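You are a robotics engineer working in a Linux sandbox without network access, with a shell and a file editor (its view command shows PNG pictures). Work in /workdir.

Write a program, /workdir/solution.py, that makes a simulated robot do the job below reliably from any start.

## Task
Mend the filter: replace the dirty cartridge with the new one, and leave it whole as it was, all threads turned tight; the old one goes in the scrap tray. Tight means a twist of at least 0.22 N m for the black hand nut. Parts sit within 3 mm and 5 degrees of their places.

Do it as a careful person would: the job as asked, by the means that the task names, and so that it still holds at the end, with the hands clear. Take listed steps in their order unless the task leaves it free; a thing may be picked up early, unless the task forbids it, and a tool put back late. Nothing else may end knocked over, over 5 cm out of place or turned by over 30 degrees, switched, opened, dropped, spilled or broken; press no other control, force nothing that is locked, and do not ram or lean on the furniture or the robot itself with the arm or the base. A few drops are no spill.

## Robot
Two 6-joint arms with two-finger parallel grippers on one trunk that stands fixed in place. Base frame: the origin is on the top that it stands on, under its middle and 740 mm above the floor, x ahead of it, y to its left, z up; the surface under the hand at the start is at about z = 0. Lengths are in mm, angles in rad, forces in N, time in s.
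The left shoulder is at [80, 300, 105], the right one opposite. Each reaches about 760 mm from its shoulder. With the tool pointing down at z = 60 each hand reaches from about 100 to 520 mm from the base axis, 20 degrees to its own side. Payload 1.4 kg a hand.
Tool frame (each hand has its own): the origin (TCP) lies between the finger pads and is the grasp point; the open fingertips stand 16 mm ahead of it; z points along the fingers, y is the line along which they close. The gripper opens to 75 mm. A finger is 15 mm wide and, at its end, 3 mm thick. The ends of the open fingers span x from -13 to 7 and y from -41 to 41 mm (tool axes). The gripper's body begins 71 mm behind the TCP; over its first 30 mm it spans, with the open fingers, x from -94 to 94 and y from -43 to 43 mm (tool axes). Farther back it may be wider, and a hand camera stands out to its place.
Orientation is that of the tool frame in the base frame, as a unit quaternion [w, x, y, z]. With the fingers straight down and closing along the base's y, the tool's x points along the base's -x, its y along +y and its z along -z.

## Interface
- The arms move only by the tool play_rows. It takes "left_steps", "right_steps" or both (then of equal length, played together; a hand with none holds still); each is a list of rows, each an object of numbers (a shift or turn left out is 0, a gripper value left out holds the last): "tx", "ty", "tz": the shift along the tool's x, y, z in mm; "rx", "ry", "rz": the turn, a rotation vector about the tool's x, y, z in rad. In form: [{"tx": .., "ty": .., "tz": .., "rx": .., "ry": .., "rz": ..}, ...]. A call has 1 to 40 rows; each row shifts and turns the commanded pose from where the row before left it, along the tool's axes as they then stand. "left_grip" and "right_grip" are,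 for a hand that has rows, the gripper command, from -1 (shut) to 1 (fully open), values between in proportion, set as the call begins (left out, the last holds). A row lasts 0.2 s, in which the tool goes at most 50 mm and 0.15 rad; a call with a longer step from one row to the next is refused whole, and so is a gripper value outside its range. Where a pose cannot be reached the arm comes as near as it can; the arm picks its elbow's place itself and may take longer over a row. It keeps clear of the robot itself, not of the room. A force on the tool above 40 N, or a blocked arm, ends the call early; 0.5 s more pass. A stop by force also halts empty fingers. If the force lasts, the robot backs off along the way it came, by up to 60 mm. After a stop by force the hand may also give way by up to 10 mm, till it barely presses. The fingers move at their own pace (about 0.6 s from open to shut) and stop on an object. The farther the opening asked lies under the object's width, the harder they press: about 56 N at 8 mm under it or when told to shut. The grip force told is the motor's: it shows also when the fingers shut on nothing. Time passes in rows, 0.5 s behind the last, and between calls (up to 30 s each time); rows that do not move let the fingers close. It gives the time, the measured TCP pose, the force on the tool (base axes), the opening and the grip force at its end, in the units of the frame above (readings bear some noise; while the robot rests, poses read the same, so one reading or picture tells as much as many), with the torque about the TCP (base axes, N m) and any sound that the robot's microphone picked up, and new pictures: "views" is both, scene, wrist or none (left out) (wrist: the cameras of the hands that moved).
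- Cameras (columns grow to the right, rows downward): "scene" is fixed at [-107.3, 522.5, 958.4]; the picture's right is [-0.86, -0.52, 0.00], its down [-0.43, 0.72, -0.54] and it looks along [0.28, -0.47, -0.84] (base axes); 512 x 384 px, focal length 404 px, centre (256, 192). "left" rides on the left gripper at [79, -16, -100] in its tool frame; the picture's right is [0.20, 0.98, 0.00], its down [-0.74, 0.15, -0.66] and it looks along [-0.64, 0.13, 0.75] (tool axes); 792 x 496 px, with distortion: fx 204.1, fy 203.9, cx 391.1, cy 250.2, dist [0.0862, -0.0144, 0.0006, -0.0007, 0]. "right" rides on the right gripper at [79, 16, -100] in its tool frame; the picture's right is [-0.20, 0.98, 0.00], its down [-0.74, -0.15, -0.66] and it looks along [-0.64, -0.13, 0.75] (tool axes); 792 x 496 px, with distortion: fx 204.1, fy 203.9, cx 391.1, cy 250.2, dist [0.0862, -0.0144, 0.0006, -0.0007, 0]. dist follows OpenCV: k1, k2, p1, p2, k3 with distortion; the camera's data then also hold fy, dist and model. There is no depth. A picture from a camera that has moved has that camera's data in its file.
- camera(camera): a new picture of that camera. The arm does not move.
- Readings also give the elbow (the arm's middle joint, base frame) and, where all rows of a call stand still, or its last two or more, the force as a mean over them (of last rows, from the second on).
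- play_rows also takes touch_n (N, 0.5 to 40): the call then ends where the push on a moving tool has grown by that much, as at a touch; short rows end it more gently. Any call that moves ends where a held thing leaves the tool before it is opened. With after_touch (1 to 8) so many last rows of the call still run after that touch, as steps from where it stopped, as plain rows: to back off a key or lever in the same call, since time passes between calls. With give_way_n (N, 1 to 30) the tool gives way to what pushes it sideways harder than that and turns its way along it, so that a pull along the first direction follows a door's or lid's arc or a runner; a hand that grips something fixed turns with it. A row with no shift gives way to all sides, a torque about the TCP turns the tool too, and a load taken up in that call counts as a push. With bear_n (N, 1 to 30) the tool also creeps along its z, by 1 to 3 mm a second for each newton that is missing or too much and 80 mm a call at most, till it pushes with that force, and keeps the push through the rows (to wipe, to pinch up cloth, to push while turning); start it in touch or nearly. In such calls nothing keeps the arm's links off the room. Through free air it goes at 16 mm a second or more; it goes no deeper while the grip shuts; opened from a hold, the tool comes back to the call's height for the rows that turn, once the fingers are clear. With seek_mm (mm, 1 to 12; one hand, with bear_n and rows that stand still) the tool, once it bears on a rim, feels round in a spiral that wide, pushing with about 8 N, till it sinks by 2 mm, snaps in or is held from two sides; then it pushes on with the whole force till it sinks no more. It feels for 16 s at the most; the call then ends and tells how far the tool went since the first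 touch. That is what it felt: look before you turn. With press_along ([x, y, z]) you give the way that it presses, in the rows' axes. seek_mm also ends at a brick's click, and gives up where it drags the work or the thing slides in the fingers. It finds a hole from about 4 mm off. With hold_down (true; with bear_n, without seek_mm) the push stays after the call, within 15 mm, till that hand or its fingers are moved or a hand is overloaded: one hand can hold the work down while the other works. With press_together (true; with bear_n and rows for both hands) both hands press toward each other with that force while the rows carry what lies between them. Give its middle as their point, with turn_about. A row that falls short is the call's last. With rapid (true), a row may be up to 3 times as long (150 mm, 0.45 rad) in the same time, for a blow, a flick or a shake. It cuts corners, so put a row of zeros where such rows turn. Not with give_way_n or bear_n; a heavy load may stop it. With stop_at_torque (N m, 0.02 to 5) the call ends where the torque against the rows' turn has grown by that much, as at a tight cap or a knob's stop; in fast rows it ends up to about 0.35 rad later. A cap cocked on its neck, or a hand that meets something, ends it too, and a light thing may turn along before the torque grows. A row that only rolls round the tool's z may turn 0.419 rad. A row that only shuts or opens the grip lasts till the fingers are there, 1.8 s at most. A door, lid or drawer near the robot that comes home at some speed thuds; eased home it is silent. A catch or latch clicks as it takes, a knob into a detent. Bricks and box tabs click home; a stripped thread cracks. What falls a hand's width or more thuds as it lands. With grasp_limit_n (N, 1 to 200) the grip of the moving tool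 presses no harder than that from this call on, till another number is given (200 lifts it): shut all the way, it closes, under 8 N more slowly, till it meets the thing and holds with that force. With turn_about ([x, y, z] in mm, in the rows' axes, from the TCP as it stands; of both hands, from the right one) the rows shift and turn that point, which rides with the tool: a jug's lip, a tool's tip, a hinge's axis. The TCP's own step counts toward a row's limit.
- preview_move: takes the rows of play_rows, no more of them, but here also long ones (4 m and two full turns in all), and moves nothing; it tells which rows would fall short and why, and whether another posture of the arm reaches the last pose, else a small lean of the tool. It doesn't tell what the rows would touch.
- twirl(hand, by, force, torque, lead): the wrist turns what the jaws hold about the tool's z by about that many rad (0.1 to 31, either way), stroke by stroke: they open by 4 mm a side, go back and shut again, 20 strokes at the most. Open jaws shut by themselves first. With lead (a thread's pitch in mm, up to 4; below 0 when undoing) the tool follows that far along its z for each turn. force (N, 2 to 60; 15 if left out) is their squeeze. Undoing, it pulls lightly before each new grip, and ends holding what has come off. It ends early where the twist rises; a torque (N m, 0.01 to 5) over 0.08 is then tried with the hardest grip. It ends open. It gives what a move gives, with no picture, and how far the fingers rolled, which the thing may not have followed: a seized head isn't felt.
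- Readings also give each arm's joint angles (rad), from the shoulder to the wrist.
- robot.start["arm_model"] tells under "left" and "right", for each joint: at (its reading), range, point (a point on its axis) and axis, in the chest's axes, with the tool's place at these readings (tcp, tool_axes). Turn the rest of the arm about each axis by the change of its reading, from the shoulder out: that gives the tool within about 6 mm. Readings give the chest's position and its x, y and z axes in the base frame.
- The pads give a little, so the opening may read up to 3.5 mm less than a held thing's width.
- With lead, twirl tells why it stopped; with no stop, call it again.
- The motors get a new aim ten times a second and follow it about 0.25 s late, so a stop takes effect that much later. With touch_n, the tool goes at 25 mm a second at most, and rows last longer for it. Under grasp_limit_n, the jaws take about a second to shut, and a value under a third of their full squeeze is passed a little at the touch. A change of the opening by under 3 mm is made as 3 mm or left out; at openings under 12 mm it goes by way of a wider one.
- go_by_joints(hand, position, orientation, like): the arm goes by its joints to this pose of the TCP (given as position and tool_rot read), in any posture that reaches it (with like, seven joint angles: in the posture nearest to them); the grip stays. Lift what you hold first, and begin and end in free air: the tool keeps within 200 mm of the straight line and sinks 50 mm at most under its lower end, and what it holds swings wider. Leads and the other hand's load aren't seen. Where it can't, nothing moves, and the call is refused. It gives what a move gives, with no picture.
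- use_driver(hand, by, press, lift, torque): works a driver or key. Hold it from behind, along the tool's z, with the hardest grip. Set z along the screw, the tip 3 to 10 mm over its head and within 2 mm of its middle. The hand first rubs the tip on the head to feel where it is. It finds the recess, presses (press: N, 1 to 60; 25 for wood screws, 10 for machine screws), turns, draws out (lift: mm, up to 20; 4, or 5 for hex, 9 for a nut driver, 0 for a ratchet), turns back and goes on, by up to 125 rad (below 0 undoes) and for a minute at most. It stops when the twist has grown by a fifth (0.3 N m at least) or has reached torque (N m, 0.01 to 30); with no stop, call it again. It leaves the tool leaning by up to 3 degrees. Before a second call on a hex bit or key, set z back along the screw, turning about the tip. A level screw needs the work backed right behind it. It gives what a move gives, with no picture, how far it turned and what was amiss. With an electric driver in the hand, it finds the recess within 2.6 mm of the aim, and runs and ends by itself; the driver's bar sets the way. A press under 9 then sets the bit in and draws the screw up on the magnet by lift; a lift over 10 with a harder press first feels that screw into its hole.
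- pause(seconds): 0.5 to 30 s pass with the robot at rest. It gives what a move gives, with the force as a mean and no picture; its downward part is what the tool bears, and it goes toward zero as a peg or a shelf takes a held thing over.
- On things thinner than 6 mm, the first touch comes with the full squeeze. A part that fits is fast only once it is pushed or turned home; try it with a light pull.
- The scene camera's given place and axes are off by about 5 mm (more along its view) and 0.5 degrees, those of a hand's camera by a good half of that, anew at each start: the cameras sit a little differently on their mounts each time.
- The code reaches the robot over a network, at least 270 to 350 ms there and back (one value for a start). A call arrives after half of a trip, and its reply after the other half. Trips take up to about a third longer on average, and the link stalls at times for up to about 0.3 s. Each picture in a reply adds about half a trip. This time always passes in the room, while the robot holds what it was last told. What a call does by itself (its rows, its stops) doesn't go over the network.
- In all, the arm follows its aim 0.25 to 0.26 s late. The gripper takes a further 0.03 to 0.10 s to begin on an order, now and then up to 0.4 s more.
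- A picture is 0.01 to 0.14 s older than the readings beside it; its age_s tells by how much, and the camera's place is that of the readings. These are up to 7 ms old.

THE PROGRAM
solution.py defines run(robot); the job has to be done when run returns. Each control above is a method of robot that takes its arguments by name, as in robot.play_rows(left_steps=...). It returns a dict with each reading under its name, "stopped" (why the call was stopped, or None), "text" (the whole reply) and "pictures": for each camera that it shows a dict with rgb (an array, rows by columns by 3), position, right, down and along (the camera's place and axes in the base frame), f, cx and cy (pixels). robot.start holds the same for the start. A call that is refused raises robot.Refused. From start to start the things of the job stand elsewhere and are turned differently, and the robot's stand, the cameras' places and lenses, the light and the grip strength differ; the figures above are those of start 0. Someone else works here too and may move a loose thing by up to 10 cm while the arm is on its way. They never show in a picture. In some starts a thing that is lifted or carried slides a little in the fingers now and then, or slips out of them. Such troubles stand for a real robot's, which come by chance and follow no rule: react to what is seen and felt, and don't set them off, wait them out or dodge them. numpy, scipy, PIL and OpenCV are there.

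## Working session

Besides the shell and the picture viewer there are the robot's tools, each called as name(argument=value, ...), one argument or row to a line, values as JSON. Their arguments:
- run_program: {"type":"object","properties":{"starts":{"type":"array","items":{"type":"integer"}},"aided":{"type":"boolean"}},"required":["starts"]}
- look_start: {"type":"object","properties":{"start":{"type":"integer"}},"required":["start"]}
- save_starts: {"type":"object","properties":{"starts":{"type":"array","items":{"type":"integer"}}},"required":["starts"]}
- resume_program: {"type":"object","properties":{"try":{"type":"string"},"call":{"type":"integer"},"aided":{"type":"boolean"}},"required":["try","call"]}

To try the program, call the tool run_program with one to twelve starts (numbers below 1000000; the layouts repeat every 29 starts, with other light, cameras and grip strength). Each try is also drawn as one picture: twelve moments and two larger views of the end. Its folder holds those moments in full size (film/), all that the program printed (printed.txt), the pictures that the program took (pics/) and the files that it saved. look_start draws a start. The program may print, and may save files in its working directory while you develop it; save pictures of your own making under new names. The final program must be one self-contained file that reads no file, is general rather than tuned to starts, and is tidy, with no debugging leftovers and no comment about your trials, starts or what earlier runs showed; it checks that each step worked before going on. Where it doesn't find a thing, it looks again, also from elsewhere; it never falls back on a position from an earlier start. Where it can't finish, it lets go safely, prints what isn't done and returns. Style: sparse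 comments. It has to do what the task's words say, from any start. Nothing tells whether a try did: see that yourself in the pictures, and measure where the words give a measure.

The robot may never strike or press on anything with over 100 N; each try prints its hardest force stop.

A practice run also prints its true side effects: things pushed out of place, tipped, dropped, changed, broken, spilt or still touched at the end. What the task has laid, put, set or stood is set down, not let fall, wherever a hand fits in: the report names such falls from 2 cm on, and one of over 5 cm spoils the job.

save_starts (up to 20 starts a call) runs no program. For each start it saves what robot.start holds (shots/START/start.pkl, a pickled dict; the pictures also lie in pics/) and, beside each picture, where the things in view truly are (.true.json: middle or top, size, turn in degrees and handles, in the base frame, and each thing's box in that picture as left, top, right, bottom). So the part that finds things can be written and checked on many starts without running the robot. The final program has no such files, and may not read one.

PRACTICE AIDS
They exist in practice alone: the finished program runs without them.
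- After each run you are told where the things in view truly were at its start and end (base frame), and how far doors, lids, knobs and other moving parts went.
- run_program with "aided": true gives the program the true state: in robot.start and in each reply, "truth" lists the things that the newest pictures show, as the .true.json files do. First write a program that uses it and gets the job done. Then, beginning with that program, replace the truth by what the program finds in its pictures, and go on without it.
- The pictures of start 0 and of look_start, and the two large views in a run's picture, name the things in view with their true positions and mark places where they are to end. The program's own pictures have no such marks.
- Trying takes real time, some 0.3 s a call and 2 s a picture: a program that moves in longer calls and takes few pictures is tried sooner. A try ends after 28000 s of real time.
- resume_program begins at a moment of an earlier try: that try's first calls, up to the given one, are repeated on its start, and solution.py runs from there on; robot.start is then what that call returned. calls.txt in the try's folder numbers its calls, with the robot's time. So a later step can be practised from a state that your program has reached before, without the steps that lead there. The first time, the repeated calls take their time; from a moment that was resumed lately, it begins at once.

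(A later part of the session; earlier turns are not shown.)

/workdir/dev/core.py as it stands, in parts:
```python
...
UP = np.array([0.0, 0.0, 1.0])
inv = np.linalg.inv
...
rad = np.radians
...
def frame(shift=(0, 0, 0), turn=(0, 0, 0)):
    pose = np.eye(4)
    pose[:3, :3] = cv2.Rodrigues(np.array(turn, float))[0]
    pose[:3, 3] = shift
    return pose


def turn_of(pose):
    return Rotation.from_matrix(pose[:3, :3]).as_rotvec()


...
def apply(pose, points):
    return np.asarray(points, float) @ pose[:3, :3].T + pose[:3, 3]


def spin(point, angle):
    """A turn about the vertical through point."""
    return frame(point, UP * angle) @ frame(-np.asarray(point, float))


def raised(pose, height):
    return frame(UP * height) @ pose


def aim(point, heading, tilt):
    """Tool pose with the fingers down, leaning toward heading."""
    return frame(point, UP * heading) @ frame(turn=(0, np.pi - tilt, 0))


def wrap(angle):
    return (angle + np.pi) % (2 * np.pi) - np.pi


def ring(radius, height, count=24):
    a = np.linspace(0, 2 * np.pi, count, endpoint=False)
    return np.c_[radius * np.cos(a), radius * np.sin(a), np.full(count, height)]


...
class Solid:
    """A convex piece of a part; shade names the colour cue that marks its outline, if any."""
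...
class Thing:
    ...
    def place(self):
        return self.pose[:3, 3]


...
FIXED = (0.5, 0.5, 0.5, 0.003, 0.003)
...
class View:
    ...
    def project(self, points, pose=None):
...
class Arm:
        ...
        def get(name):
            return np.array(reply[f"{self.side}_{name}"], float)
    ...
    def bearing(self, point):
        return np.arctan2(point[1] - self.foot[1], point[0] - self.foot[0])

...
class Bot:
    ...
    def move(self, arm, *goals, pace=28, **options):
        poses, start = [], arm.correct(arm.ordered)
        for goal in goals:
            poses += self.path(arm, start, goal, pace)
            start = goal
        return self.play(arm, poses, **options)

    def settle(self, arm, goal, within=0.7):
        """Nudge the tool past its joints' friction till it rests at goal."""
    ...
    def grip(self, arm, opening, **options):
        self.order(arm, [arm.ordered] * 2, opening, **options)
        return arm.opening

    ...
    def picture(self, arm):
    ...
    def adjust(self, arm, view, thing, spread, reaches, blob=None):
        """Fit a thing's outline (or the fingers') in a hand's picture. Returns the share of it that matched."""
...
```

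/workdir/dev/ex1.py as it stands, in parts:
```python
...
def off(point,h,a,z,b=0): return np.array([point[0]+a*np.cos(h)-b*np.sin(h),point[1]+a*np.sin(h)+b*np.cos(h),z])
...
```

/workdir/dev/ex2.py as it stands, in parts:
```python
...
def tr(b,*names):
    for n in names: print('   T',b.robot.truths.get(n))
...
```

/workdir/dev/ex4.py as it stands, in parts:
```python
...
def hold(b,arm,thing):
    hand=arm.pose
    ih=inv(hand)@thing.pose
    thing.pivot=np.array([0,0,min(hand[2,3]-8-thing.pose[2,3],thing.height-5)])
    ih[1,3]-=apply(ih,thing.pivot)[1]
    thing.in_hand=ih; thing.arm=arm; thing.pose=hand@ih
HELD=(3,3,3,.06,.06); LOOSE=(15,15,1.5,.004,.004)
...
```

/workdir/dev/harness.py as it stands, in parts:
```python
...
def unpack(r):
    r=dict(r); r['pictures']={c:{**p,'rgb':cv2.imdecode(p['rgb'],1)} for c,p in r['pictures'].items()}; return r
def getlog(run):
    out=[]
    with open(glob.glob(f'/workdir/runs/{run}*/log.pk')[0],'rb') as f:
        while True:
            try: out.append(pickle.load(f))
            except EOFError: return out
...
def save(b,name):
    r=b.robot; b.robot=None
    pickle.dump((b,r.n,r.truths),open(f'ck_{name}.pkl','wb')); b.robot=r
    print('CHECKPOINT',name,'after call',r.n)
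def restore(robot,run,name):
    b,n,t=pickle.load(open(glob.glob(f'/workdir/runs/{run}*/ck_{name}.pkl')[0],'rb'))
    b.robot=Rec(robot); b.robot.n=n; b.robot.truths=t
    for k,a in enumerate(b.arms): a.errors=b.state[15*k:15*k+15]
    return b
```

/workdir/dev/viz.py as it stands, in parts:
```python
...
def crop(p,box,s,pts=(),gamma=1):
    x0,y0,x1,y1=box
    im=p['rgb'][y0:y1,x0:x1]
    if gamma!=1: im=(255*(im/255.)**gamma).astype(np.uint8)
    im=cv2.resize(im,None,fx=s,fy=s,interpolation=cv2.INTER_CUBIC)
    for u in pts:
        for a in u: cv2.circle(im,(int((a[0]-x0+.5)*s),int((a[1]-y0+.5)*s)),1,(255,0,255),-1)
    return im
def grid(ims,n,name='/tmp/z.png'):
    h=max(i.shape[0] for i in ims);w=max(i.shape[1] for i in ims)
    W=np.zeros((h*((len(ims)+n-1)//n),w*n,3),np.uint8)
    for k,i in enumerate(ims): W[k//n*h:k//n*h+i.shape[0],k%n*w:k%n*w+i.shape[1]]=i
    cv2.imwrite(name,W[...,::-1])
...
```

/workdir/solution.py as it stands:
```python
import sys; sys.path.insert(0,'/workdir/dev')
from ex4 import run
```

View /tmp/z.png

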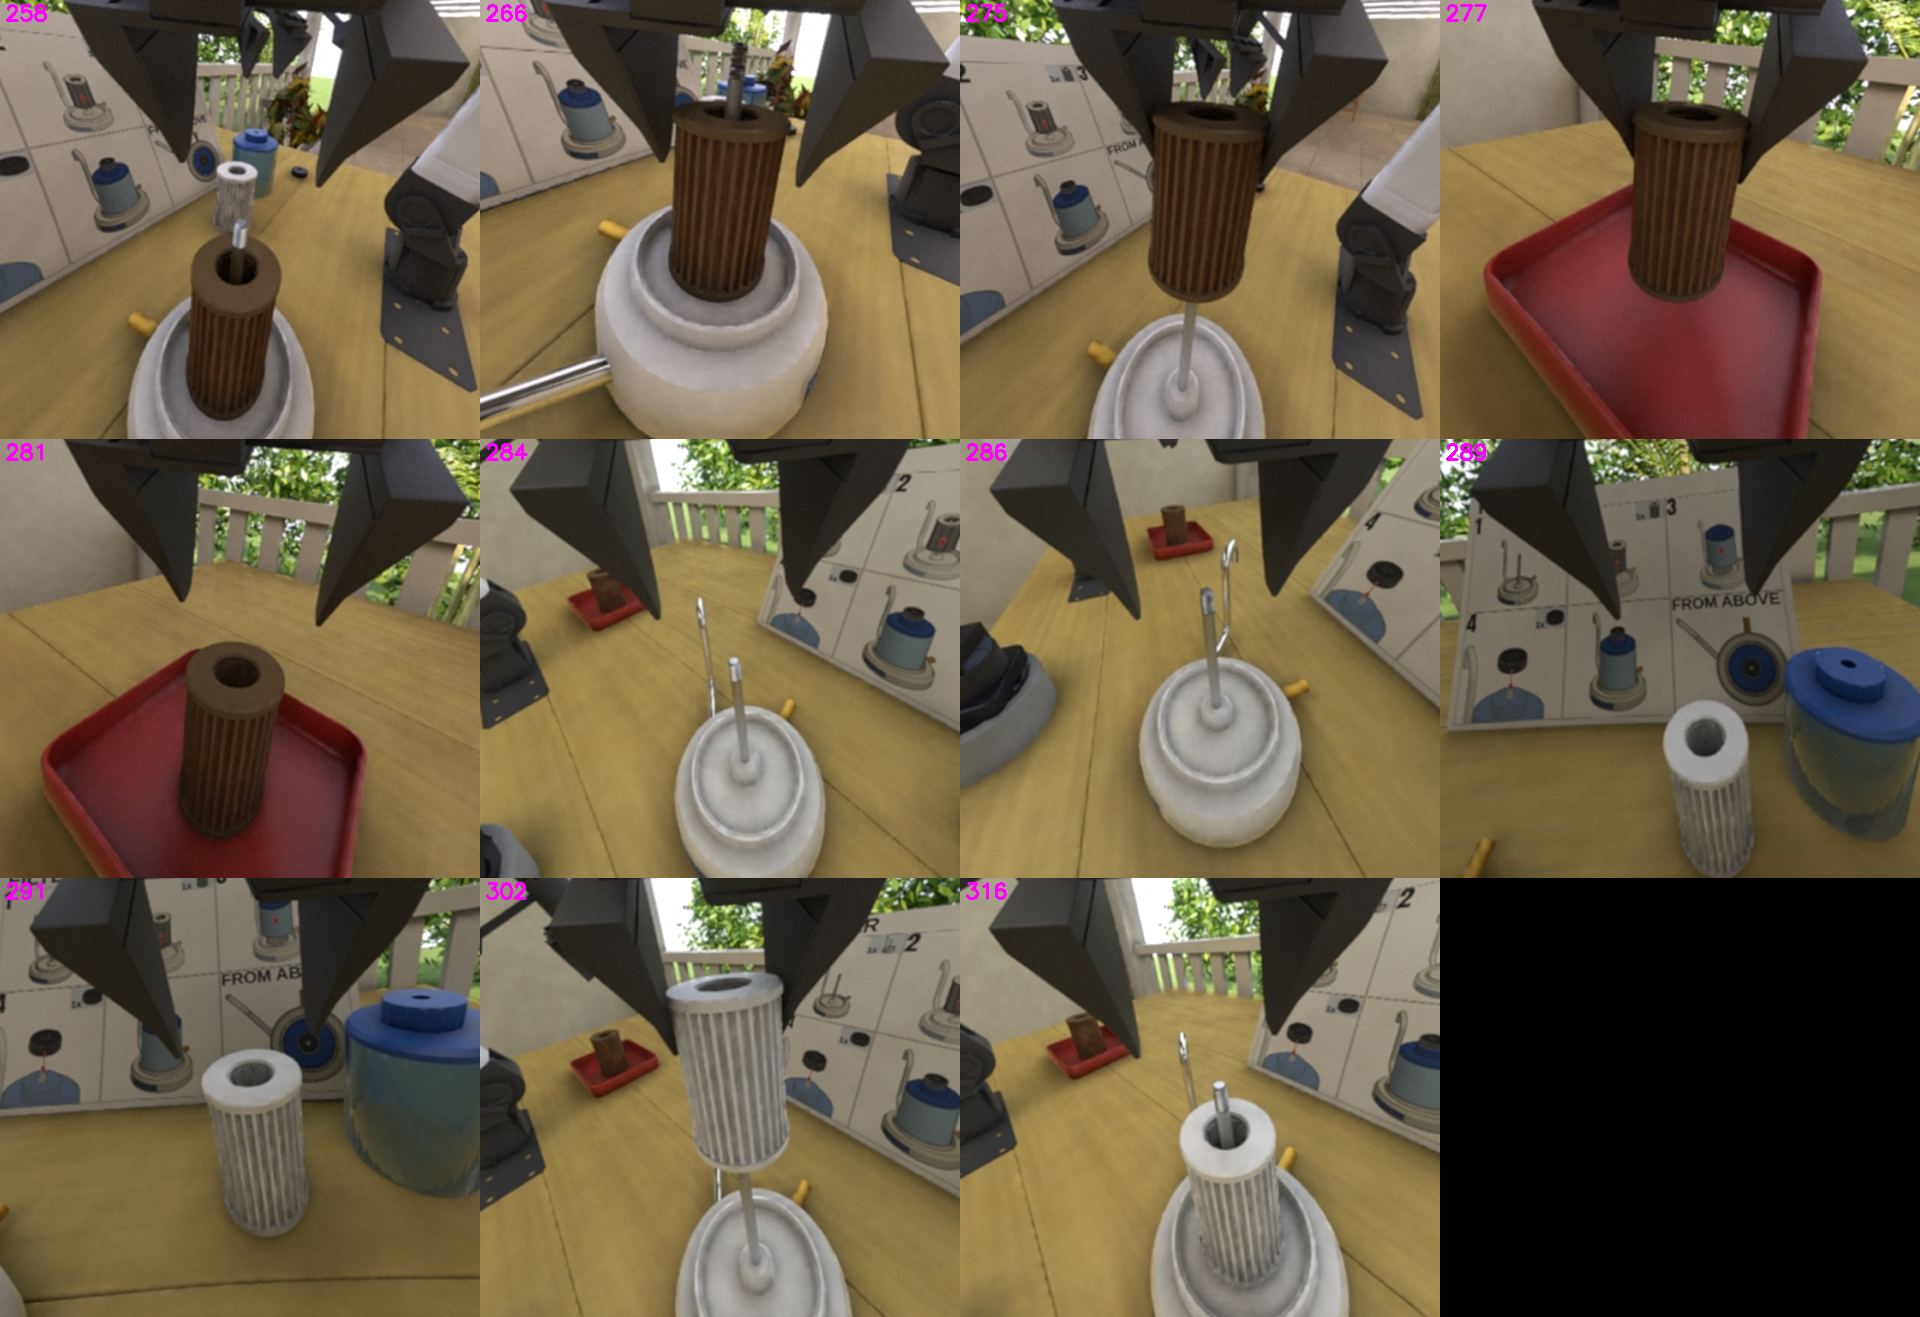

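```bash
cd /workdir/dev; cat > ex5.py <<'E'
from harness import *
from dbg import *
from ex1 import off,B
from ex2 import tr
from ex4 import hold,HELD,LOOSE
def run(robot):
    b=restore(robot,'010','newdone'); L,R=b.left,b.right
    b.old.pose=None
    b.housing.own=(Solid([(41.5, 0), (41.5, 92.4)]),Solid([(42, 92.5), (42, 95.4), (38.2, 99.6)], "blue"), Solid([(20.3, 99.6), (20.3, 114)],'blue'),Solid([(4.6,114),(4.6,114.01)],'dark'))
    T=rad(30); H='clear filter housing'; hs=R.bearing(b.housing.place); h=R.bearing(b.base.place)
    def sp(z): return aim(off(b.housing.place,hs,-2.5,z),hs,T)
    b.move(R,sp(200)); b.adjust(R,b.picture(R),b.housing,LOOSE,(12,8,4,2.5))
    b.move(R,sp(145)); b.adjust(R,b.picture(R),b.housing,LOOSE,(6,4,2.5))
    z=118+b.housing.place[2]
    b.move(R,sp(z),pace=8,grip=60); b.settle(R,sp(z)); b.adjust(R,b.picture(R),b.housing,LOOSE,(4,2.5))
    b.grip(R,0,grasp_limit_n=45); hold(b,R,b.housing)
    b.move(R,sp(150),pace=8); b.adjust(R,b.picture(R),b.housing,HELD,(6,4,2.5))
    b.move(R,sp(285))
    def over(z,dx=0,dy=0):
        p=frame((*(b.base.place[:2]+(dx,dy)),z))@inv(b.housing.in_hand)
        return spin(b.base.place,wrap(h-np.arctan2(-p[1,0],-p[0,0])))@p
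    b.move(R,over(167)); v=b.picture(R); b.adjust(R,v,b.housing,HELD,(6,4,2.5)); b.adjust(R,v,b.base,FIXED,(6,4,2.5))
    b.move(R,over(70),pace=5,touch_n=6); v=b.picture(R); b.adjust(R,v,b.housing,HELD,(6,4,2.5)); b.adjust(R,v,b.base,FIXED,(6,4,2.5))
    save(b,'overrod')
    for dx,dy in ((0,0),(2,0),(-2,0),(0,2),(0,-2),(4,0),(0,4),(-4,0),(0,0)):
        print('OFFSET',dx,dy)
        b.move(R,over(64,dx,dy),pace=8); b.settle(R,over(64,dx,dy))
        b.move(R,over(24,dx,dy),pace=2,touch_n=6); b.picture(R); tr(b,H); print(b.housing.place)
    tr(b,'water filter base')
    b.grip(R,60); b.housing.arm=None; b.housing.pose=None; b.new.covered=True; b.base.riders=[b.new,b.housing]
    b.move(R,raised(R.pose,50),pace=10,grip=75); b.adjust(R,b.picture(R),b.base,FIXED,(6,4,2.5)); tr(b,H,'water filter base')
    save(b,'housed')
E
sed -i 's/ex4/ex5/' ../solution.py
```

```text
(no output)
```

resume_program(
  try="010_start0",
  call=316,
  aided=true,
)

```text
start 0: the program ran to its end; ended at 798 s after 72 calls; force stops 0; side effects: none; picture: runs/011_start0/film.png
truly, at the start (base frame, mm): water filter base middle [210.0, -47.0, 76.0], turned -84.0 degrees; cartridge middle [295.0, -248.0, 45.0], turned -16.0 degrees; clear filter housing middle [197.0, -86.0, 87.0], turned -84.0 degrees; black hand nut middle [197.0, -86.0, 153.0], turned -84.0 degrees; dirty cartridge middle [197.0, -86.0, 75.0], turned -84.0 degrees; scrap top [255.0, 380.0, 4.0], turned -90.0 degrees; scrap tray middle [255.0, 380.0, 15.0], turned -90.0 degrees; leaflet middle [479.0, -152.0, 133.0], turned -94.0 degrees
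truly, at the end (base frame, mm): water filter base middle [210.0, -48.0, 76.0], turned -84.0 degrees; cartridge middle [196.0, -87.0, 75.0], turned 29.0 degrees; clear filter housing middle [194.0, -91.0, 94.0], turned -78.0 degrees; black hand nut middle [264.0, -467.0, 9.0], turned -117.0 degrees; dirty cartridge middle [252.0, 372.0, 49.0], turned 9.0 degrees; scrap top [255.0, 380.0, 4.0], turned -90.0 degrees; scrap tray middle [255.0, 380.0, 15.0], turned -90.0 degrees; leaflet middle [479.0, -152.0, 133.0], turned -94.0 degrees
{'touch_n': 6} p [197.  -89.9 155.3] lag [ 0.3  3.3 14.3] -0.2 F [-0.2 -1.1 -1.4] M [ 0.03 -0.06  0.05] w 40.6 44.0 stopped in row 15 (right hand): the force on the tool changed by as much as was asked; the commanded pose now lies on the row's line, as far along as the tool got stopped in row 15 (right hand): the force on the tool changed by as much as was asked; the commanded pose now lies on the row's line, as far along as the tool got
   T {'name': 'clear filter housing', 'centre': [195.0, -89.0, 94.0], 'size': [84.0, 84.0, 114.0], 'yaw': -81.0, 'tilt': 4, 'foot_top_z': [33.0, 155.0]}
[195.04 -88.16  38.71]
OFFSET 0 0
381 t786 r 4  p [197.2 -87.5 179.4] lag [-0.8  2.2 -1.7] 0.1 F [ 0.3 -1.6 -3.5] M [0.06 0.02 0.05] w 40.6 43.8 
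382 t787 r 2  p [198.1 -88.  180.2] lag [-0.5  3.  -1.7] -0.2 F [-0.9 -1.7 -3.5] M [ 0.02 -0.06  0.01] w 40.6 43.9 
383 t788 r 2  p [198.8 -89.7 180.3] lag [ 0.9  0.9 -1.1] -0.3 F [ 0.   0.6 -4. ] M [ 0.02 -0.02 -0.01] w 40.6 43.9 
384 t792 r 21 {'touch_n': 6} p [197.7 -89.6 155.2] lag [-0.2 -0.2 14.1] -0.3 F [-1.5 -1.4 -0.6] M [ 0.   -0.15 -0.02] w 40.6 43.6 stopped in row 15 (right hand): the force on the tool changed by as much as was asked; the commanded pose now lies on the row's line, as far along as the tool got stopped in row 15 (right hand): the force on the tool changed by as much as was asked; the commanded pose now lies on the row's line, as far along as the tool got
   T {'name': 'clear filter housing', 'centre': [194.0, -90.0, 95.0], 'size': [84.0, 84.0, 114.0], 'yaw': -80.0, 'tilt': 6, 'foot_top_z': [32.0, 157.0]}
[194.41 -89.17  38.7 ]
   T {'name': 'water filter base', 'centre': [210.0, -48.0, 76.0], 'size': [202.0, 163.0, 152.0], 'yaw': -84.0, 'tilt': 0, 'foot_top_z': [0.0, 152.0]}
386 t794 r 2 {'right_grip': 0.6000000000000001} p [197.1 -88.6 155.7] lag [-0.7  1.   0.5] -0.1 F [-0.6  0.3  1.2] M [-0.02  0.01 -0.02] w 60.5 0.1 
387 t796 r 6 {'right_grip': 1.0} p [200.  -86.3 206.9] lag [3.2 2.2 0.8] -0.1 F [-2.2 -0.9 -2.3] M [ 0.02 -0.07 -0.02] w 74.9 0.1 
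388   see filter base n 114 match 0.39 med 0.91 surprise 39 at [199.5 -86.4   2.5] tilt [0.4 0.4] truth [194.0, -91.0, 94.0] 6
   T {'name': 'clear filter housing', 'centre': [194.0, -91.0, 94.0], 'size': [84.0, 84.0, 114.0], 'yaw': -78.0, 'tilt': 6, 'foot_top_z': [31.0, 157.0]}
   T {'name': 'water filter base', 'centre': [210.0, -48.0, 76.0], 'size': [202.0, 163.0, 152.0], 'yaw': -84.0, 'tilt': 0, 'foot_top_z': [0.0, 152.0]}
CHECKPOINT housed after call 388
```

```bash
cd /workdir; cat runs/011_start0/printed.txt | sed 's/the force on the tool changed.*//' | cut -c1-190 | grep -v " r 2  p"
```

```text
317 t673 r 14  p [ 319.9 -353.5  196.4] lag [-2.5  2.  -3.8] -0.2 F [ 1.1 -0.5  1.9] M [ 0.   -0.01 -0.02] w 74.9 0.0 
318   see housing n 97 match 0.98 med 0.25 surprise 4 at [ 325.4 -359.7   -2.6] tilt [0.1 0.2] truth [325.0, -356.0, 57.0] 0
320   see housing n 117 match 0.94 med 0.32 surprise 3 at [ 325.1 -358.8   -2.2] tilt [0.1 0.1] truth [325.0, -356.0, 57.0] 0
321 t679 r 4 {'right_grip': 0.6000000000000001} p [ 319.7 -358.6  114.6] lag [-2.8 -0.3 -1.4] -0.6 F [-0.4  1.1  6.9] M [-0.12  0.12 -0.08] w 60.1 0.0 
325   see housing n 118 match 0.96 med 0.24 surprise 3 at [ 326.6 -358.3   -2.2] tilt [0.2 0.1] truth [326.0, -358.0, 57.0] 0
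326 t686 r 2 {'grasp_limit_n': 45, 'right_grip': -1.0} p [ 322.8 -358.1  115. ] lag [ 0.3  0.4 -1. ] -0.5 F [ 1.6 -0.2  3.2] M [0.06 0.18 0.02] w 40.6 44.3 
327 t688 r 5  p [ 323.  -358.   147.9] lag [-0.7  0.8 -2.5] -0.4 F [-1.7  0.9 -3.9] M [-0.03 -0.05  0.  ] w 40.6 44.1 
328   see housing n 107 match 0.97 med 0.23 surprise 0 at [ 324.5 -359.1   30.9] tilt [1.  0.2] truth [325.0, -357.0, 90.0] 1
329 t691 r 5  p [ 324.5 -358.6  282.4] lag [ 2.6 -0.  -3. ] -0.4 F [-2.9  1.2 -4.7] M [-0.06 -0.08  0.01] w 40.6 44.3 
330 t694 r 14  p [202.3 -90.5 283.8] lag [ 6.  -1.4  0. ] -0.5 F [-0.7  1.4 -0.9] M [ 0.02 -0.04 -0.06] w 40.6 44.1 
331   see housing n 106 match 0.99 med 0.24 surprise 0 at [201.1 -89.  167. ] tilt [1.3 0.3] truth [198.0, -87.0, 223.0] 2
331   see filter base n 28 match 1.00 med 0.16 surprise 19 at [200.3 -87.9  -0.4] tilt [-0. -0.] truth [198.0, -87.0, 223.0] 2
332 t701 r 20 {'touch_n': 6} p [201.9 -91.3 186.2] lag [ 3.3 -0.6 -0.8] -0.8 F [ 1.3  1.9 -0.5] M [-0.02  0.01 -0.02] w 40.6 44.7 
333   see housing n 107 match 0.97 med 0.23 surprise 0 at [200.9 -90.4  69.3] tilt [1.4 0.6] truth [199.0, -89.0, 125.0] 2
333   see filter base n 57 match 1.00 med 0.12 surprise 4 at [199.7 -86.6  -0.2] tilt [0. 0.] truth [199.0, -89.0, 125.0] 2
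CHECKPOINT overrod after call 333
OFFSET 0 0
334 t704 r 1  p [200.7 -89.5 181.3] lag [ 2.8 -0.   0.4] -0.3 F [1.7 1.2 0.9] M [-0.02  0.01  0.04] w 40.6 44.1 
337 t710 r 21 {'touch_n': 6} p [197.1 -89.1 152.8] lag [-1.   0.2 12.1] -0.0 F [-0.5 -2.  -1.6] M [ 0.1  -0.13  0.  ] w 40.6 44.0 stopped in row 16 (right hand): 
   T {'name': 'clear filter housing', 'centre': [196.0, -86.0, 92.0], 'size': [84.0, 84.0, 114.0], 'yaw': -82.0, 'tilt': 1, 'foot_top_z': [34.0, 150.0]}
[196.21 -86.4   36.29]
OFFSET 2 0
339 t713 r 4  p [197.4 -89.2 179.7] lag [-1.3 -1.5 -1.2] -0.1 F [-1.2 -2.3 -4.1] M [ 0.04 -0.06  0.02] w 40.6 43.8 
344 t722 r 21 {'touch_n': 6} p [197.  -88.9 154.5] lag [-1.7 -1.3 13.4] -0.0 F [-0.9 -1.7 -2.6] M [ 0.08 -0.1  -0.03] w 40.6 44.1 stopped in row 14 (right hand): 
   T {'name': 'clear filter housing', 'centre': [196.0, -87.0, 93.0], 'size': [84.0, 84.0, 114.0], 'yaw': -82.0, 'tilt': 2, 'foot_top_z': [34.0, 152.0]}
[194.85 -88.28  37.91]
OFFSET -2 0
346 t724 r 4  p [196.6 -93.8 180.5] lag [-0.6 -2.3 -0.8] -0.3 F [-1.6 -1.  -4.7] M [ 0.04  0.03 -0.04] w 40.6 44.5 
349 t731 r 21 {'touch_n': 6} p [196.9 -88.9 155.3] lag [-0.5  2.4 14.2] 0.0 F [-0.1 -0.7 -3. ] M [ 0.08 -0.05  0.  ] w 40.6 44.2 stopped in row 15 (right hand): 
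   T {'name': 'clear filter housing', 'centre': [195.0, -88.0, 94.0], 'size': [84.0, 84.0, 114.0], 'yaw': -81.0, 'tilt': 3, 'foot_top_z': [34.0, 154.0]}
[194.66 -88.19  38.64]
OFFSET 0 2
351 t734 r 4  p [196.1 -89.  178.9] lag [ 0.1 -0.  -2.4] 0.2 F [-1.1 -1.3 -4.9] M [ 0.07 -0.03  0.02] w 40.6 43.3 
354 t740 r 21 {'touch_n': 6} p [196.4 -89.  155.5] lag [ 0.3 -0.2 14.3] -0.3 F [0.3 0.1 0.6] M [-0.01  0.07 -0.01] w 40.6 44.1 stopped in row 15 (right hand): 
   T {'name': 'clear filter housing', 'centre': [194.0, -88.0, 95.0], 'size': [84.0, 84.0, 114.0], 'yaw': -81.0, 'tilt': 4, 'foot_top_z': [34.0, 155.0]}
[194.29 -89.31  38.82]
OFFSET 0 -2
356 t743 r 4  p [199.8 -89.5 179.3] lag [ 0.   0.9 -2. ] -0.5 F [-1.2 -1.1 -3.7] M [ 0.03 -0.03 -0.03] w 40.6 43.6 
359 t749 r 21 {'touch_n': 6} p [197.6 -89.7 155. ] lag [-2.3  0.5 13.7] -0.2 F [-1.7 -1.  -2.1] M [ 0.03 -0.06  0.  ] w 40.6 43.8 stopped in row 15 (right hand): 
   T {'name': 'clear filter housing', 'centre': [194.0, -89.0, 94.0], 'size': [84.0, 84.0, 114.0], 'yaw': -81.0, 'tilt': 5, 'foot_top_z': [33.0, 156.0]}
[193.87 -89.88  38.49]
OFFSET 4 0
361 t752 r 4  p [198.5 -85.3 180.4] lag [-0.8  0.6 -0.9] 0.1 F [-0.8 -2.7 -5.2] M [ 0.05 -0.03  0.04] w 40.6 43.6 
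366 t761 r 21 {'touch_n': 6} p [197.  -89.1 155.8] lag [-2.3 -3.3 14.1] -0.1 F [-1.5 -0.7 -3.4] M [ 0.03 -0.05  0.02] w 40.6 43.4 stopped in row 14 (right hand): 
   T {'name': 'clear filter housing', 'centre': [193.0, -90.0, 95.0], 'size': [84.0, 84.0, 114.0], 'yaw': -81.0, 'tilt': 6, 'foot_top_z': [32.0, 158.0]}
[192.41 -91.48  39.34]
OFFSET 0 4
368 t764 r 4  p [194.5 -89.3 182.7] lag [ 0.5 -1.1  1.2] 0.2 F [-0.2 -1.7 -3.7] M [ 0.07 -0.04  0.06] w 40.6 43.4 
372 t771 r 21 {'touch_n': 6} p [195.7 -88.4 155.7] lag [ 1.5 -0.2 14.3] -0.2 F [ 0.4 -1.8 -2.6] M [ 0.07 -0.01  0.04] w 40.6 43.8 stopped in row 15 (right hand): 
   T {'name': 'clear filter housing', 'centre': [194.0, -90.0, 95.0], 'size': [84.0, 84.0, 114.0], 'yaw': -81.0, 'tilt': 5, 'foot_top_z': [33.0, 157.0]}
[193.49 -89.99  39.12]
OFFSET -4 0
374 t774 r 4  p [197.6 -91.9 180.5] lag [ 1.1  1.6 -0.9] -0.5 F [-1.7 -0.3 -4.1] M [ 0.06 -0.07 -0.07] w 40.6 43.7 
379 t783 r 21 {'touch_n': 6} p [197.  -89.9 155.3] lag [ 0.3  3.3 14.3] -0.2 F [-0.2 -1.1 -1.4] M [ 0.03 -0.06  0.05] w 40.6 44.0 stopped in row 15 (right hand): 
   T {'name': 'clear filter housing', 'centre': [195.0, -89.0, 94.0], 'size': [84.0, 84.0, 114.0], 'yaw': -81.0, 'tilt': 4, 'foot_top_z': [33.0, 155.0]}
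[195.04 -88.16  38.71]
OFFSET 0 0
381 t786 r 4  p [197.2 -87.5 179.4] lag [-0.8  2.2 -1.7] 0.1 F [ 0.3 -1.6 -3.5] M [0.06 0.02 0.05] w 40.6 43.8 
384 t792 r 21 {'touch_n': 6} p [197.7 -89.6 155.2] lag [-0.2 -0.2 14.1] -0.3 F [-1.5 -1.4 -0.6] M [ 0.   -0.15 -0.02] w 40.6 43.6 stopped in row 15 (right hand): 
   T {'name': 'clear filter housing', 'centre': [194.0, -90.0, 95.0], 'size': [84.0, 84.0, 114.0], 'yaw': -80.0, 'tilt': 6, 'foot_top_z': [32.0, 157.0]}
[194.41 -89.17  38.7 ]
   T {'name': 'water filter base', 'centre': [210.0, -48.0, 76.0], 'size': [202.0, 163.0, 152.0], 'yaw': -84.0, 'tilt': 0, 'foot_top_z': [0.0, 152.0]}
386 t794 r 2 {'right_grip': 0.6000000000000001} p [197.1 -88.6 155.7] lag [-0.7  1.   0.5] -0.1 F [-0.6  0.3  1.2] M [-0.02  0.01 -0.02] w 60.5 0.1 
387 t796 r 6 {'right_grip': 1.0} p [200.  -86.3 206.9] lag [3.2 2.2 0.8] -0.1 F [-2.2 -0.9 -2.3] M [ 0.02 -0.07 -0.02] w 74.9 0.1 
388   see filter base n 114 match 0.39 med 0.91 surprise 39 at [199.5 -86.4   2.5] tilt [0.4 0.4] truth [194.0, -91.0, 94.0] 6
   T {'name': 'clear filter housing', 'centre': [194.0, -91.0, 94.0], 'size': [84.0, 84.0, 114.0], 'yaw': -78.0, 'tilt': 6, 'foot_top_z': [31.0, 157.0]}
   T {'name': 'water filter base', 'centre': [210.0, -48.0, 76.0], 'size': [202.0, 163.0, 152.0], 'yaw': -84.0, 'tilt': 0, 'foot_top_z': [0.0, 152.0]}
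CHECKPOINT housed after call 388
```

```bash
cd /workdir/dev; cat > off.py <<'E'
from harness import *
from dbg import *
import ex1,viz
class Fake:
    Refused=Exception
    def __init__(s,r): s.r=r; s.start=r; s.n=0; s.truths={t['name']:t for t in r.get('truth') or []}
    def play_rows(s,**k): return s.r
def load(run,name):
    b,n,t=pickle.load(open(glob.glob(f'/workdir/runs/{run}*/ck_{name}.pkl')[0],'rb'))
    for k,a in enumerate(b.arms): a.errors=b.state[15*k:15*k+15]
    b.out='/tmp/dbg'
    return b
def view(b,entry):
    r=unpack(entry[2]); b.robot=Fake(r); side=list(r['pictures'])[0]; arm=b.left if side=='left' else b.right
    return arm,b.picture(arm)
def draw(v,sets,centre,half=70,s=6,gamma=.8):
    c=np.clip(v.project(centre).astype(int),half,np.array([792,496])-half)
    im=viz.crop(v.picture,(c[0]-half,c[1]-half,c[0]+half,c[1]+half),s,[v.project(p) for p in sets],gamma)
    return np.ascontiguousarray(im[::-1,::-1])
E
cat > t3.py <<'E'
from off import *
L=getlog('010'); b=load('010','olddone'); ims=[]
for n in (286,266):
    if n==266: b.base.riders=[b.old]; b.old.pose=None
    arm,v=view(b,L[n-256]); b.adjust(arm,v,b.base,FIXED,(6,4,2.5))
    P=b.base.pose
    ims.append(draw(v,[apply(P,ring(r,z,40)) for r,z in ((47,36),(43,36),(12,30),(12,42),(4,152))],b.base.place+UP*35,75 if n==286 else 110,6 if n==286 else 4))
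L=getlog('011'); b=load('011','overrod')
for n in (333,338):
    arm,v=view(b,L[n-316]); b.adjust(arm,v,b.housing,(3,3,3,.06,.06),(6,4,2.5)); b.adjust(arm,v,b.base,FIXED,(6,4,2.5))
    ims.append(draw(v,[apply(b.housing.pose,ring(r,z,40)) for r,z in ((41,0),(41,50))]+[apply(b.base.pose,ring(47,36,40))],b.housing.place+UP*50,110,4))
viz.grid(ims,2)
from core import step
for n in range(327,338):
    r=L[n-316][2]; print(n,np.degrees(turn_of(frame(turn=Rotation.from_quat(np.roll(r['right_tool_rot'],-1)).as_rotvec())@inv(aim((0,0,0),0,rad(30))))), r['right_tool_rot'])
E
python t3.py
```

```text
0   see filter base n 147 match 0.99 med 0.11 surprise 4 at [198.4 -87.   -0.7] tilt [ 0. -0.] truth [325.0, -356.0, 57.0] 0
0   see filter base n 245 match 0.89 med 0.20 surprise 1 at [198.5 -86.8   0.2] tilt [0. 0.] truth [325.0, -356.0, 57.0] 0
0   see housing n 107 match 0.97 med 0.23 surprise 0 at [200.9 -90.4  69.3] tilt [1.4 0.6] truth [199.0, -89.0, 125.0] 2
0   see filter base n 57 match 1.00 med 0.12 surprise 4 at [199.6 -86.7  -0.2] tilt [0. 0.] truth [199.0, -89.0, 125.0] 2
0   see housing n 97 match 0.99 med 0.20 surprise 0 at [196.6 -87.   36.1] tilt [ 1.  -0.1] truth [196.0, -86.0, 92.0] 1
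0   see filter base n 81 match 0.98 med 0.13 surprise 2 at [198.  -86.7  -0.1] tilt [-0.  0.] truth [196.0, -86.0, 92.0] 1
327 [ -0.71  -3.18 -12.43] [0.284, 0.103, 0.953, -0.034]
328 [ -0.71  -3.18 -12.43] [0.284, 0.103, 0.953, -0.034]
329 [ -0.71  -3.32 -12.44] [0.285, 0.103, 0.952, -0.034]
330 [ 2.61 -2.26 56.69] [0.246, -0.453, 0.845, 0.144]
331 [ 2.72 -2.14 56.73] [0.245, -0.453, 0.845, 0.145]
332 [ 2.52 -2.11 56.53] [0.245, -0.452, 0.846, 0.143]
333 [ 2.52 -2.11 56.53] [0.245, -0.452, 0.846, 0.143]
334 [ 2.52 -2.06 57.07] [0.244, -0.456, 0.844, 0.144]
335 [ 2.52 -1.94 57.08] [0.243, -0.456, 0.844, 0.144]
336 [ 2.6  -1.98 57.26] [0.243, -0.457, 0.843, 0.145]
337 [ 2.95 -2.58 57.31] [0.248, -0.457, 0.842, 0.148]
```

View /tmp/z.png

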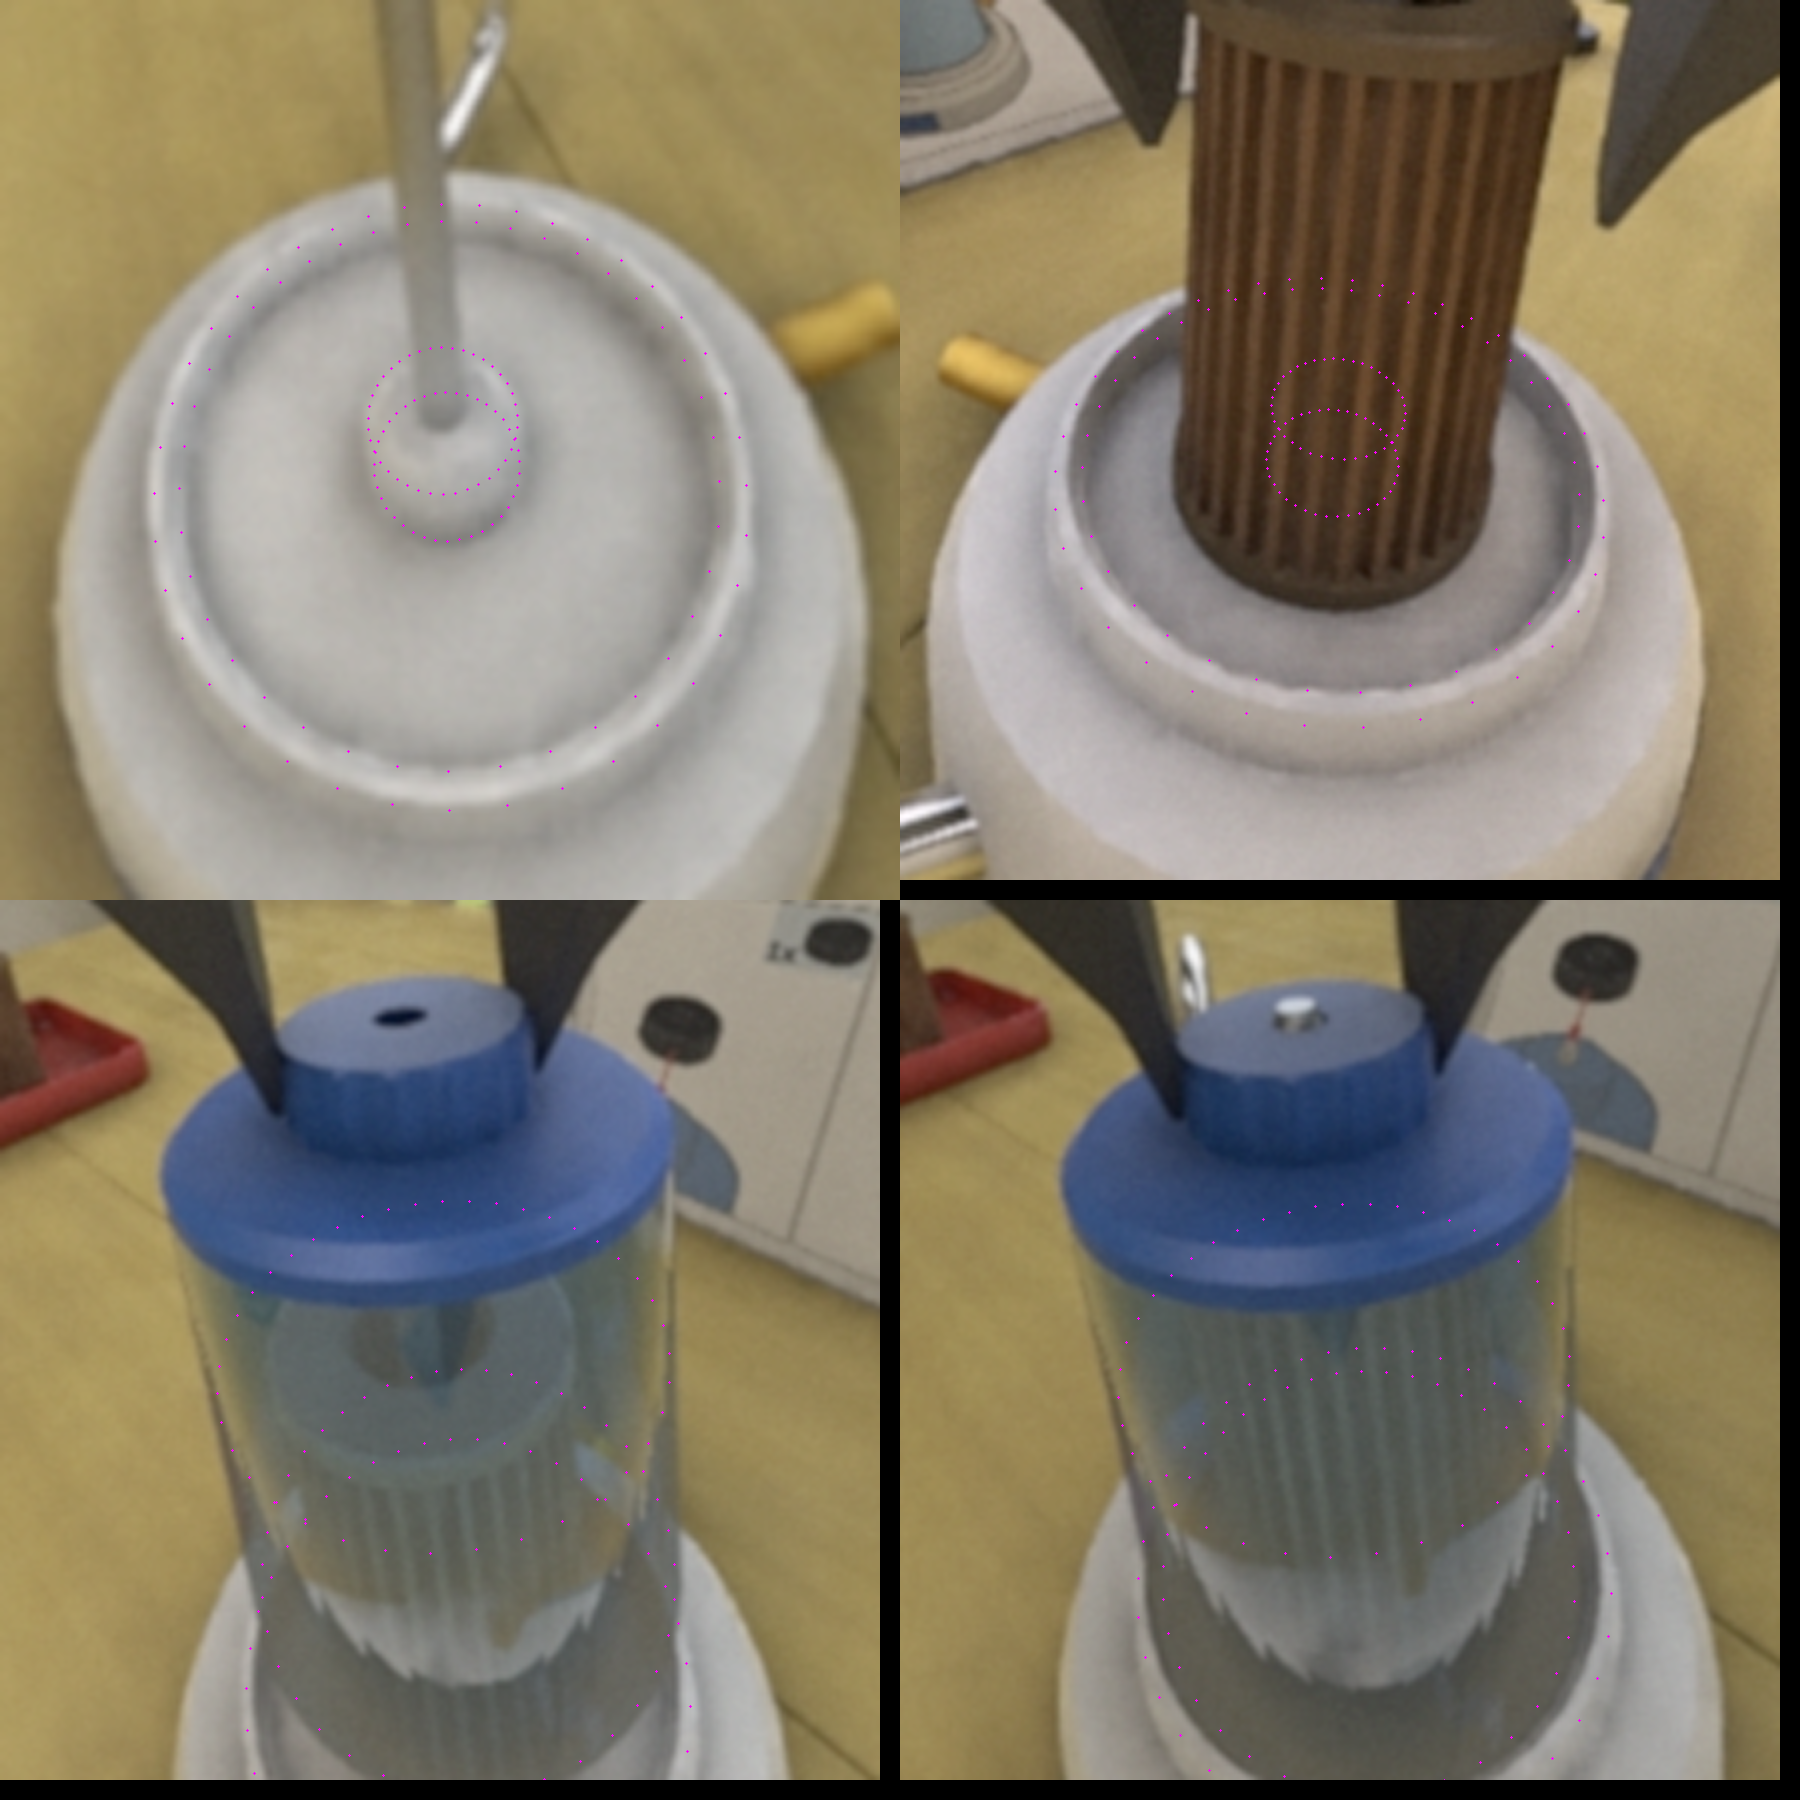

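```bash
cd /workdir/dev; cat > t4.py <<'E'
from off import *
from ex4 import hold
ims=[]
def model(b,r):
    b.housing.own=(Solid([(r, 0), (r, 30)],'dark'),Solid([(r, 30), (r, 92.4)]),Solid([(42, 92.5), (42, 95.4), (38.2, 99.6)], "blue"), Solid([(20.3, 99.6), (20.3, 114)],'blue'),Solid([(4.6,114),(4.6,114.01)],'dark'))
    b.base.own=(b.base.own[0],Solid([(48,29.1),(47.5,38.5)]),b.base.own[2])
L=getlog('011'); L8=getlog('008')
for r in (41,41.5,42,42.5):
  print(r)
  b=load('011','overrod'); model(b,r); b.new.covered=True
  for n in (333,338,345,360):
    arm,v=view(b,L[n-316]); b.robot.n=n+int(r*10)*1000; b.adjust(arm,v,b.housing,(3,3,3,.06,.06),(6,4,2.5)); b.adjust(arm,v,b.base,FIXED,(6,4,2.5))
    if r==42: ims.append(draw(v,[apply(b.housing.pose,ring(r,z,60)) for r,z in ((42,0),)]+[apply(b.base.pose,ring(44.5,38.5,30))],b.housing.place+UP*10,80,5))
viz.grid(ims,2)
E
python t4.py
```

```text
41
410333   see housing n 165 match 0.78 med 0.29 surprise 0 at [199.8 -91.6  69.7] tilt [1.9 1. ] truth [199.0, -89.0, 125.0] 2
410333   see filter base n 57 match 1.00 med 0.12 surprise 4 at [199.6 -86.7  -0.2] tilt [0. 0.] truth [199.0, -89.0, 125.0] 2
410338   see housing n 112 match 0.83 med 0.26 surprise 0 at [195.  -87.6  36.3] tilt [1.7 0.1] truth [196.0, -86.0, 92.0] 1
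410338   see filter base n 82 match 0.98 med 0.14 surprise 2 at [198.  -86.7  -0.1] tilt [-0.  0.] truth [196.0, -86.0, 92.0] 1
410345   see housing n 140 match 0.82 med 0.30 surprise 0 at [193.8 -89.1  37.9] tilt [2.4 0.9] truth [196.0, -87.0, 93.0] 2
410345   see filter base n 83 match 0.96 med 0.10 surprise 1 at [198.2 -86.7  -0.2] tilt [ 0. -0.] truth [196.0, -87.0, 93.0] 2
410360   see housing n 166 match 0.82 med 0.26 surprise 0 at [191.7 -94.6  38.9] tilt [3.8 3.3] truth [194.0, -89.0, 94.0] 5
410360   see filter base n 82 match 0.98 med 0.13 surprise 1 at [199.  -87.1  -0.4] tilt [0. 0.] truth [194.0, -89.0, 94.0] 5
41.5
415333   see housing n 168 match 0.91 med 0.24 surprise 0 at [200.2 -91.1  69.5] tilt [1.7 0.8] truth [199.0, -89.0, 125.0] 2
415333   see filter base n 56 match 1.00 med 0.13 surprise 4 at [199.6 -86.7  -0.2] tilt [-0.  0.] truth [199.0, -89.0, 125.0] 2
415338   see housing n 114 match 0.86 med 0.20 surprise 0 at [195.4 -87.8  36.4] tilt [1.5 0.1] truth [196.0, -86.0, 92.0] 1
415338   see filter base n 80 match 0.97 med 0.13 surprise 2 at [198.  -86.7  -0.1] tilt [-0.  0.] truth [196.0, -86.0, 92.0] 1
415345   see housing n 139 match 0.86 med 0.25 surprise 0 at [194.4 -88.8  37.8] tilt [2.1 0.8] truth [196.0, -87.0, 93.0] 2
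415345   see filter base n 83 match 0.96 med 0.10 surprise 1 at [198.2 -86.7  -0.2] tilt [ 0. -0.] truth [196.0, -87.0, 93.0] 2
415360   see housing n 164 match 0.95 med 0.20 surprise 0 at [192.2 -94.1  38.8] tilt [3.6 3.1] truth [194.0, -89.0, 94.0] 5
415360   see filter base n 81 match 0.98 med 0.13 surprise 2 at [199.  -87.1  -0.4] tilt [0. 0.] truth [194.0, -89.0, 94.0] 5
42
420333   see housing n 167 match 0.93 med 0.21 surprise 0 at [200.7 -90.5  69.4] tilt [1.5 0.6] truth [199.0, -89.0, 125.0] 2
420333   see filter base n 55 match 1.00 med 0.12 surprise 3 at [199.6 -86.7  -0.2] tilt [0. 0.] truth [199.0, -89.0, 125.0] 2
420338   see housing n 116 match 0.89 med 0.23 surprise 0 at [195.9 -87.5  36.3] tilt [1.3 0.1] truth [196.0, -86.0, 92.0] 1
420338   see filter base n 80 match 0.97 med 0.13 surprise 2 at [198.  -86.7  -0.1] tilt [-0.  0.] truth [196.0, -86.0, 92.0] 1
420345   see housing n 130 match 0.91 med 0.19 surprise 0 at [195.  -88.4  37.7] tilt [1.8 0.7] truth [196.0, -87.0, 93.0] 2
420345   see filter base n 82 match 0.96 med 0.09 surprise 1 at [198.2 -86.7  -0.2] tilt [ 0. -0.] truth [196.0, -87.0, 93.0] 2
420360   see housing n 164 match 0.98 med 0.15 surprise 0 at [192.7 -93.6  38.6] tilt [3.4 2.9] truth [194.0, -89.0, 94.0] 5
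420360   see filter base n 80 match 0.97 med 0.13 surprise 2 at [199.  -87.1  -0.4] tilt [0. 0.] truth [194.0, -89.0, 94.0] 5
42.5
425333   see housing n 167 match 0.93 med 0.23 surprise 0 at [201.2 -89.9  69.2] tilt [1.3 0.4] truth [199.0, -89.0, 125.0] 2
425333   see filter base n 55 match 1.00 med 0.12 surprise 3 at [199.6 -86.7  -0.2] tilt [0. 0.] truth [199.0, -89.0, 125.0] 2
425338   see housing n 116 match 0.88 med 0.22 surprise 0 at [196.4 -87.3  36.2] tilt [1. 0.] truth [196.0, -86.0, 92.0] 1
425338   see filter base n 79 match 0.97 med 0.13 surprise 2 at [198.  -86.7  -0.1] tilt [-0.  0.] truth [196.0, -86.0, 92.0] 1
425345   see housing n 142 match 0.90 med 0.25 surprise 0 at [195.6 -88.4  37.7] tilt [1.5 0.7] truth [196.0, -87.0, 93.0] 2
425345   see filter base n 81 match 0.96 med 0.09 surprise 1 at [198.2 -86.7  -0.2] tilt [ 0. -0.] truth [196.0, -87.0, 93.0] 2
425360   see housing n 166 match 1.00 med 0.16 surprise 0 at [193.2 -93.1  38.5] tilt [3.2 2.8] truth [194.0, -89.0, 94.0] 5
425360   see filter base n 80 match 0.97 med 0.13 surprise 2 at [199.  -87.1  -0.4] tilt [0. 0.] truth [194.0, -89.0, 94.0] 5
```

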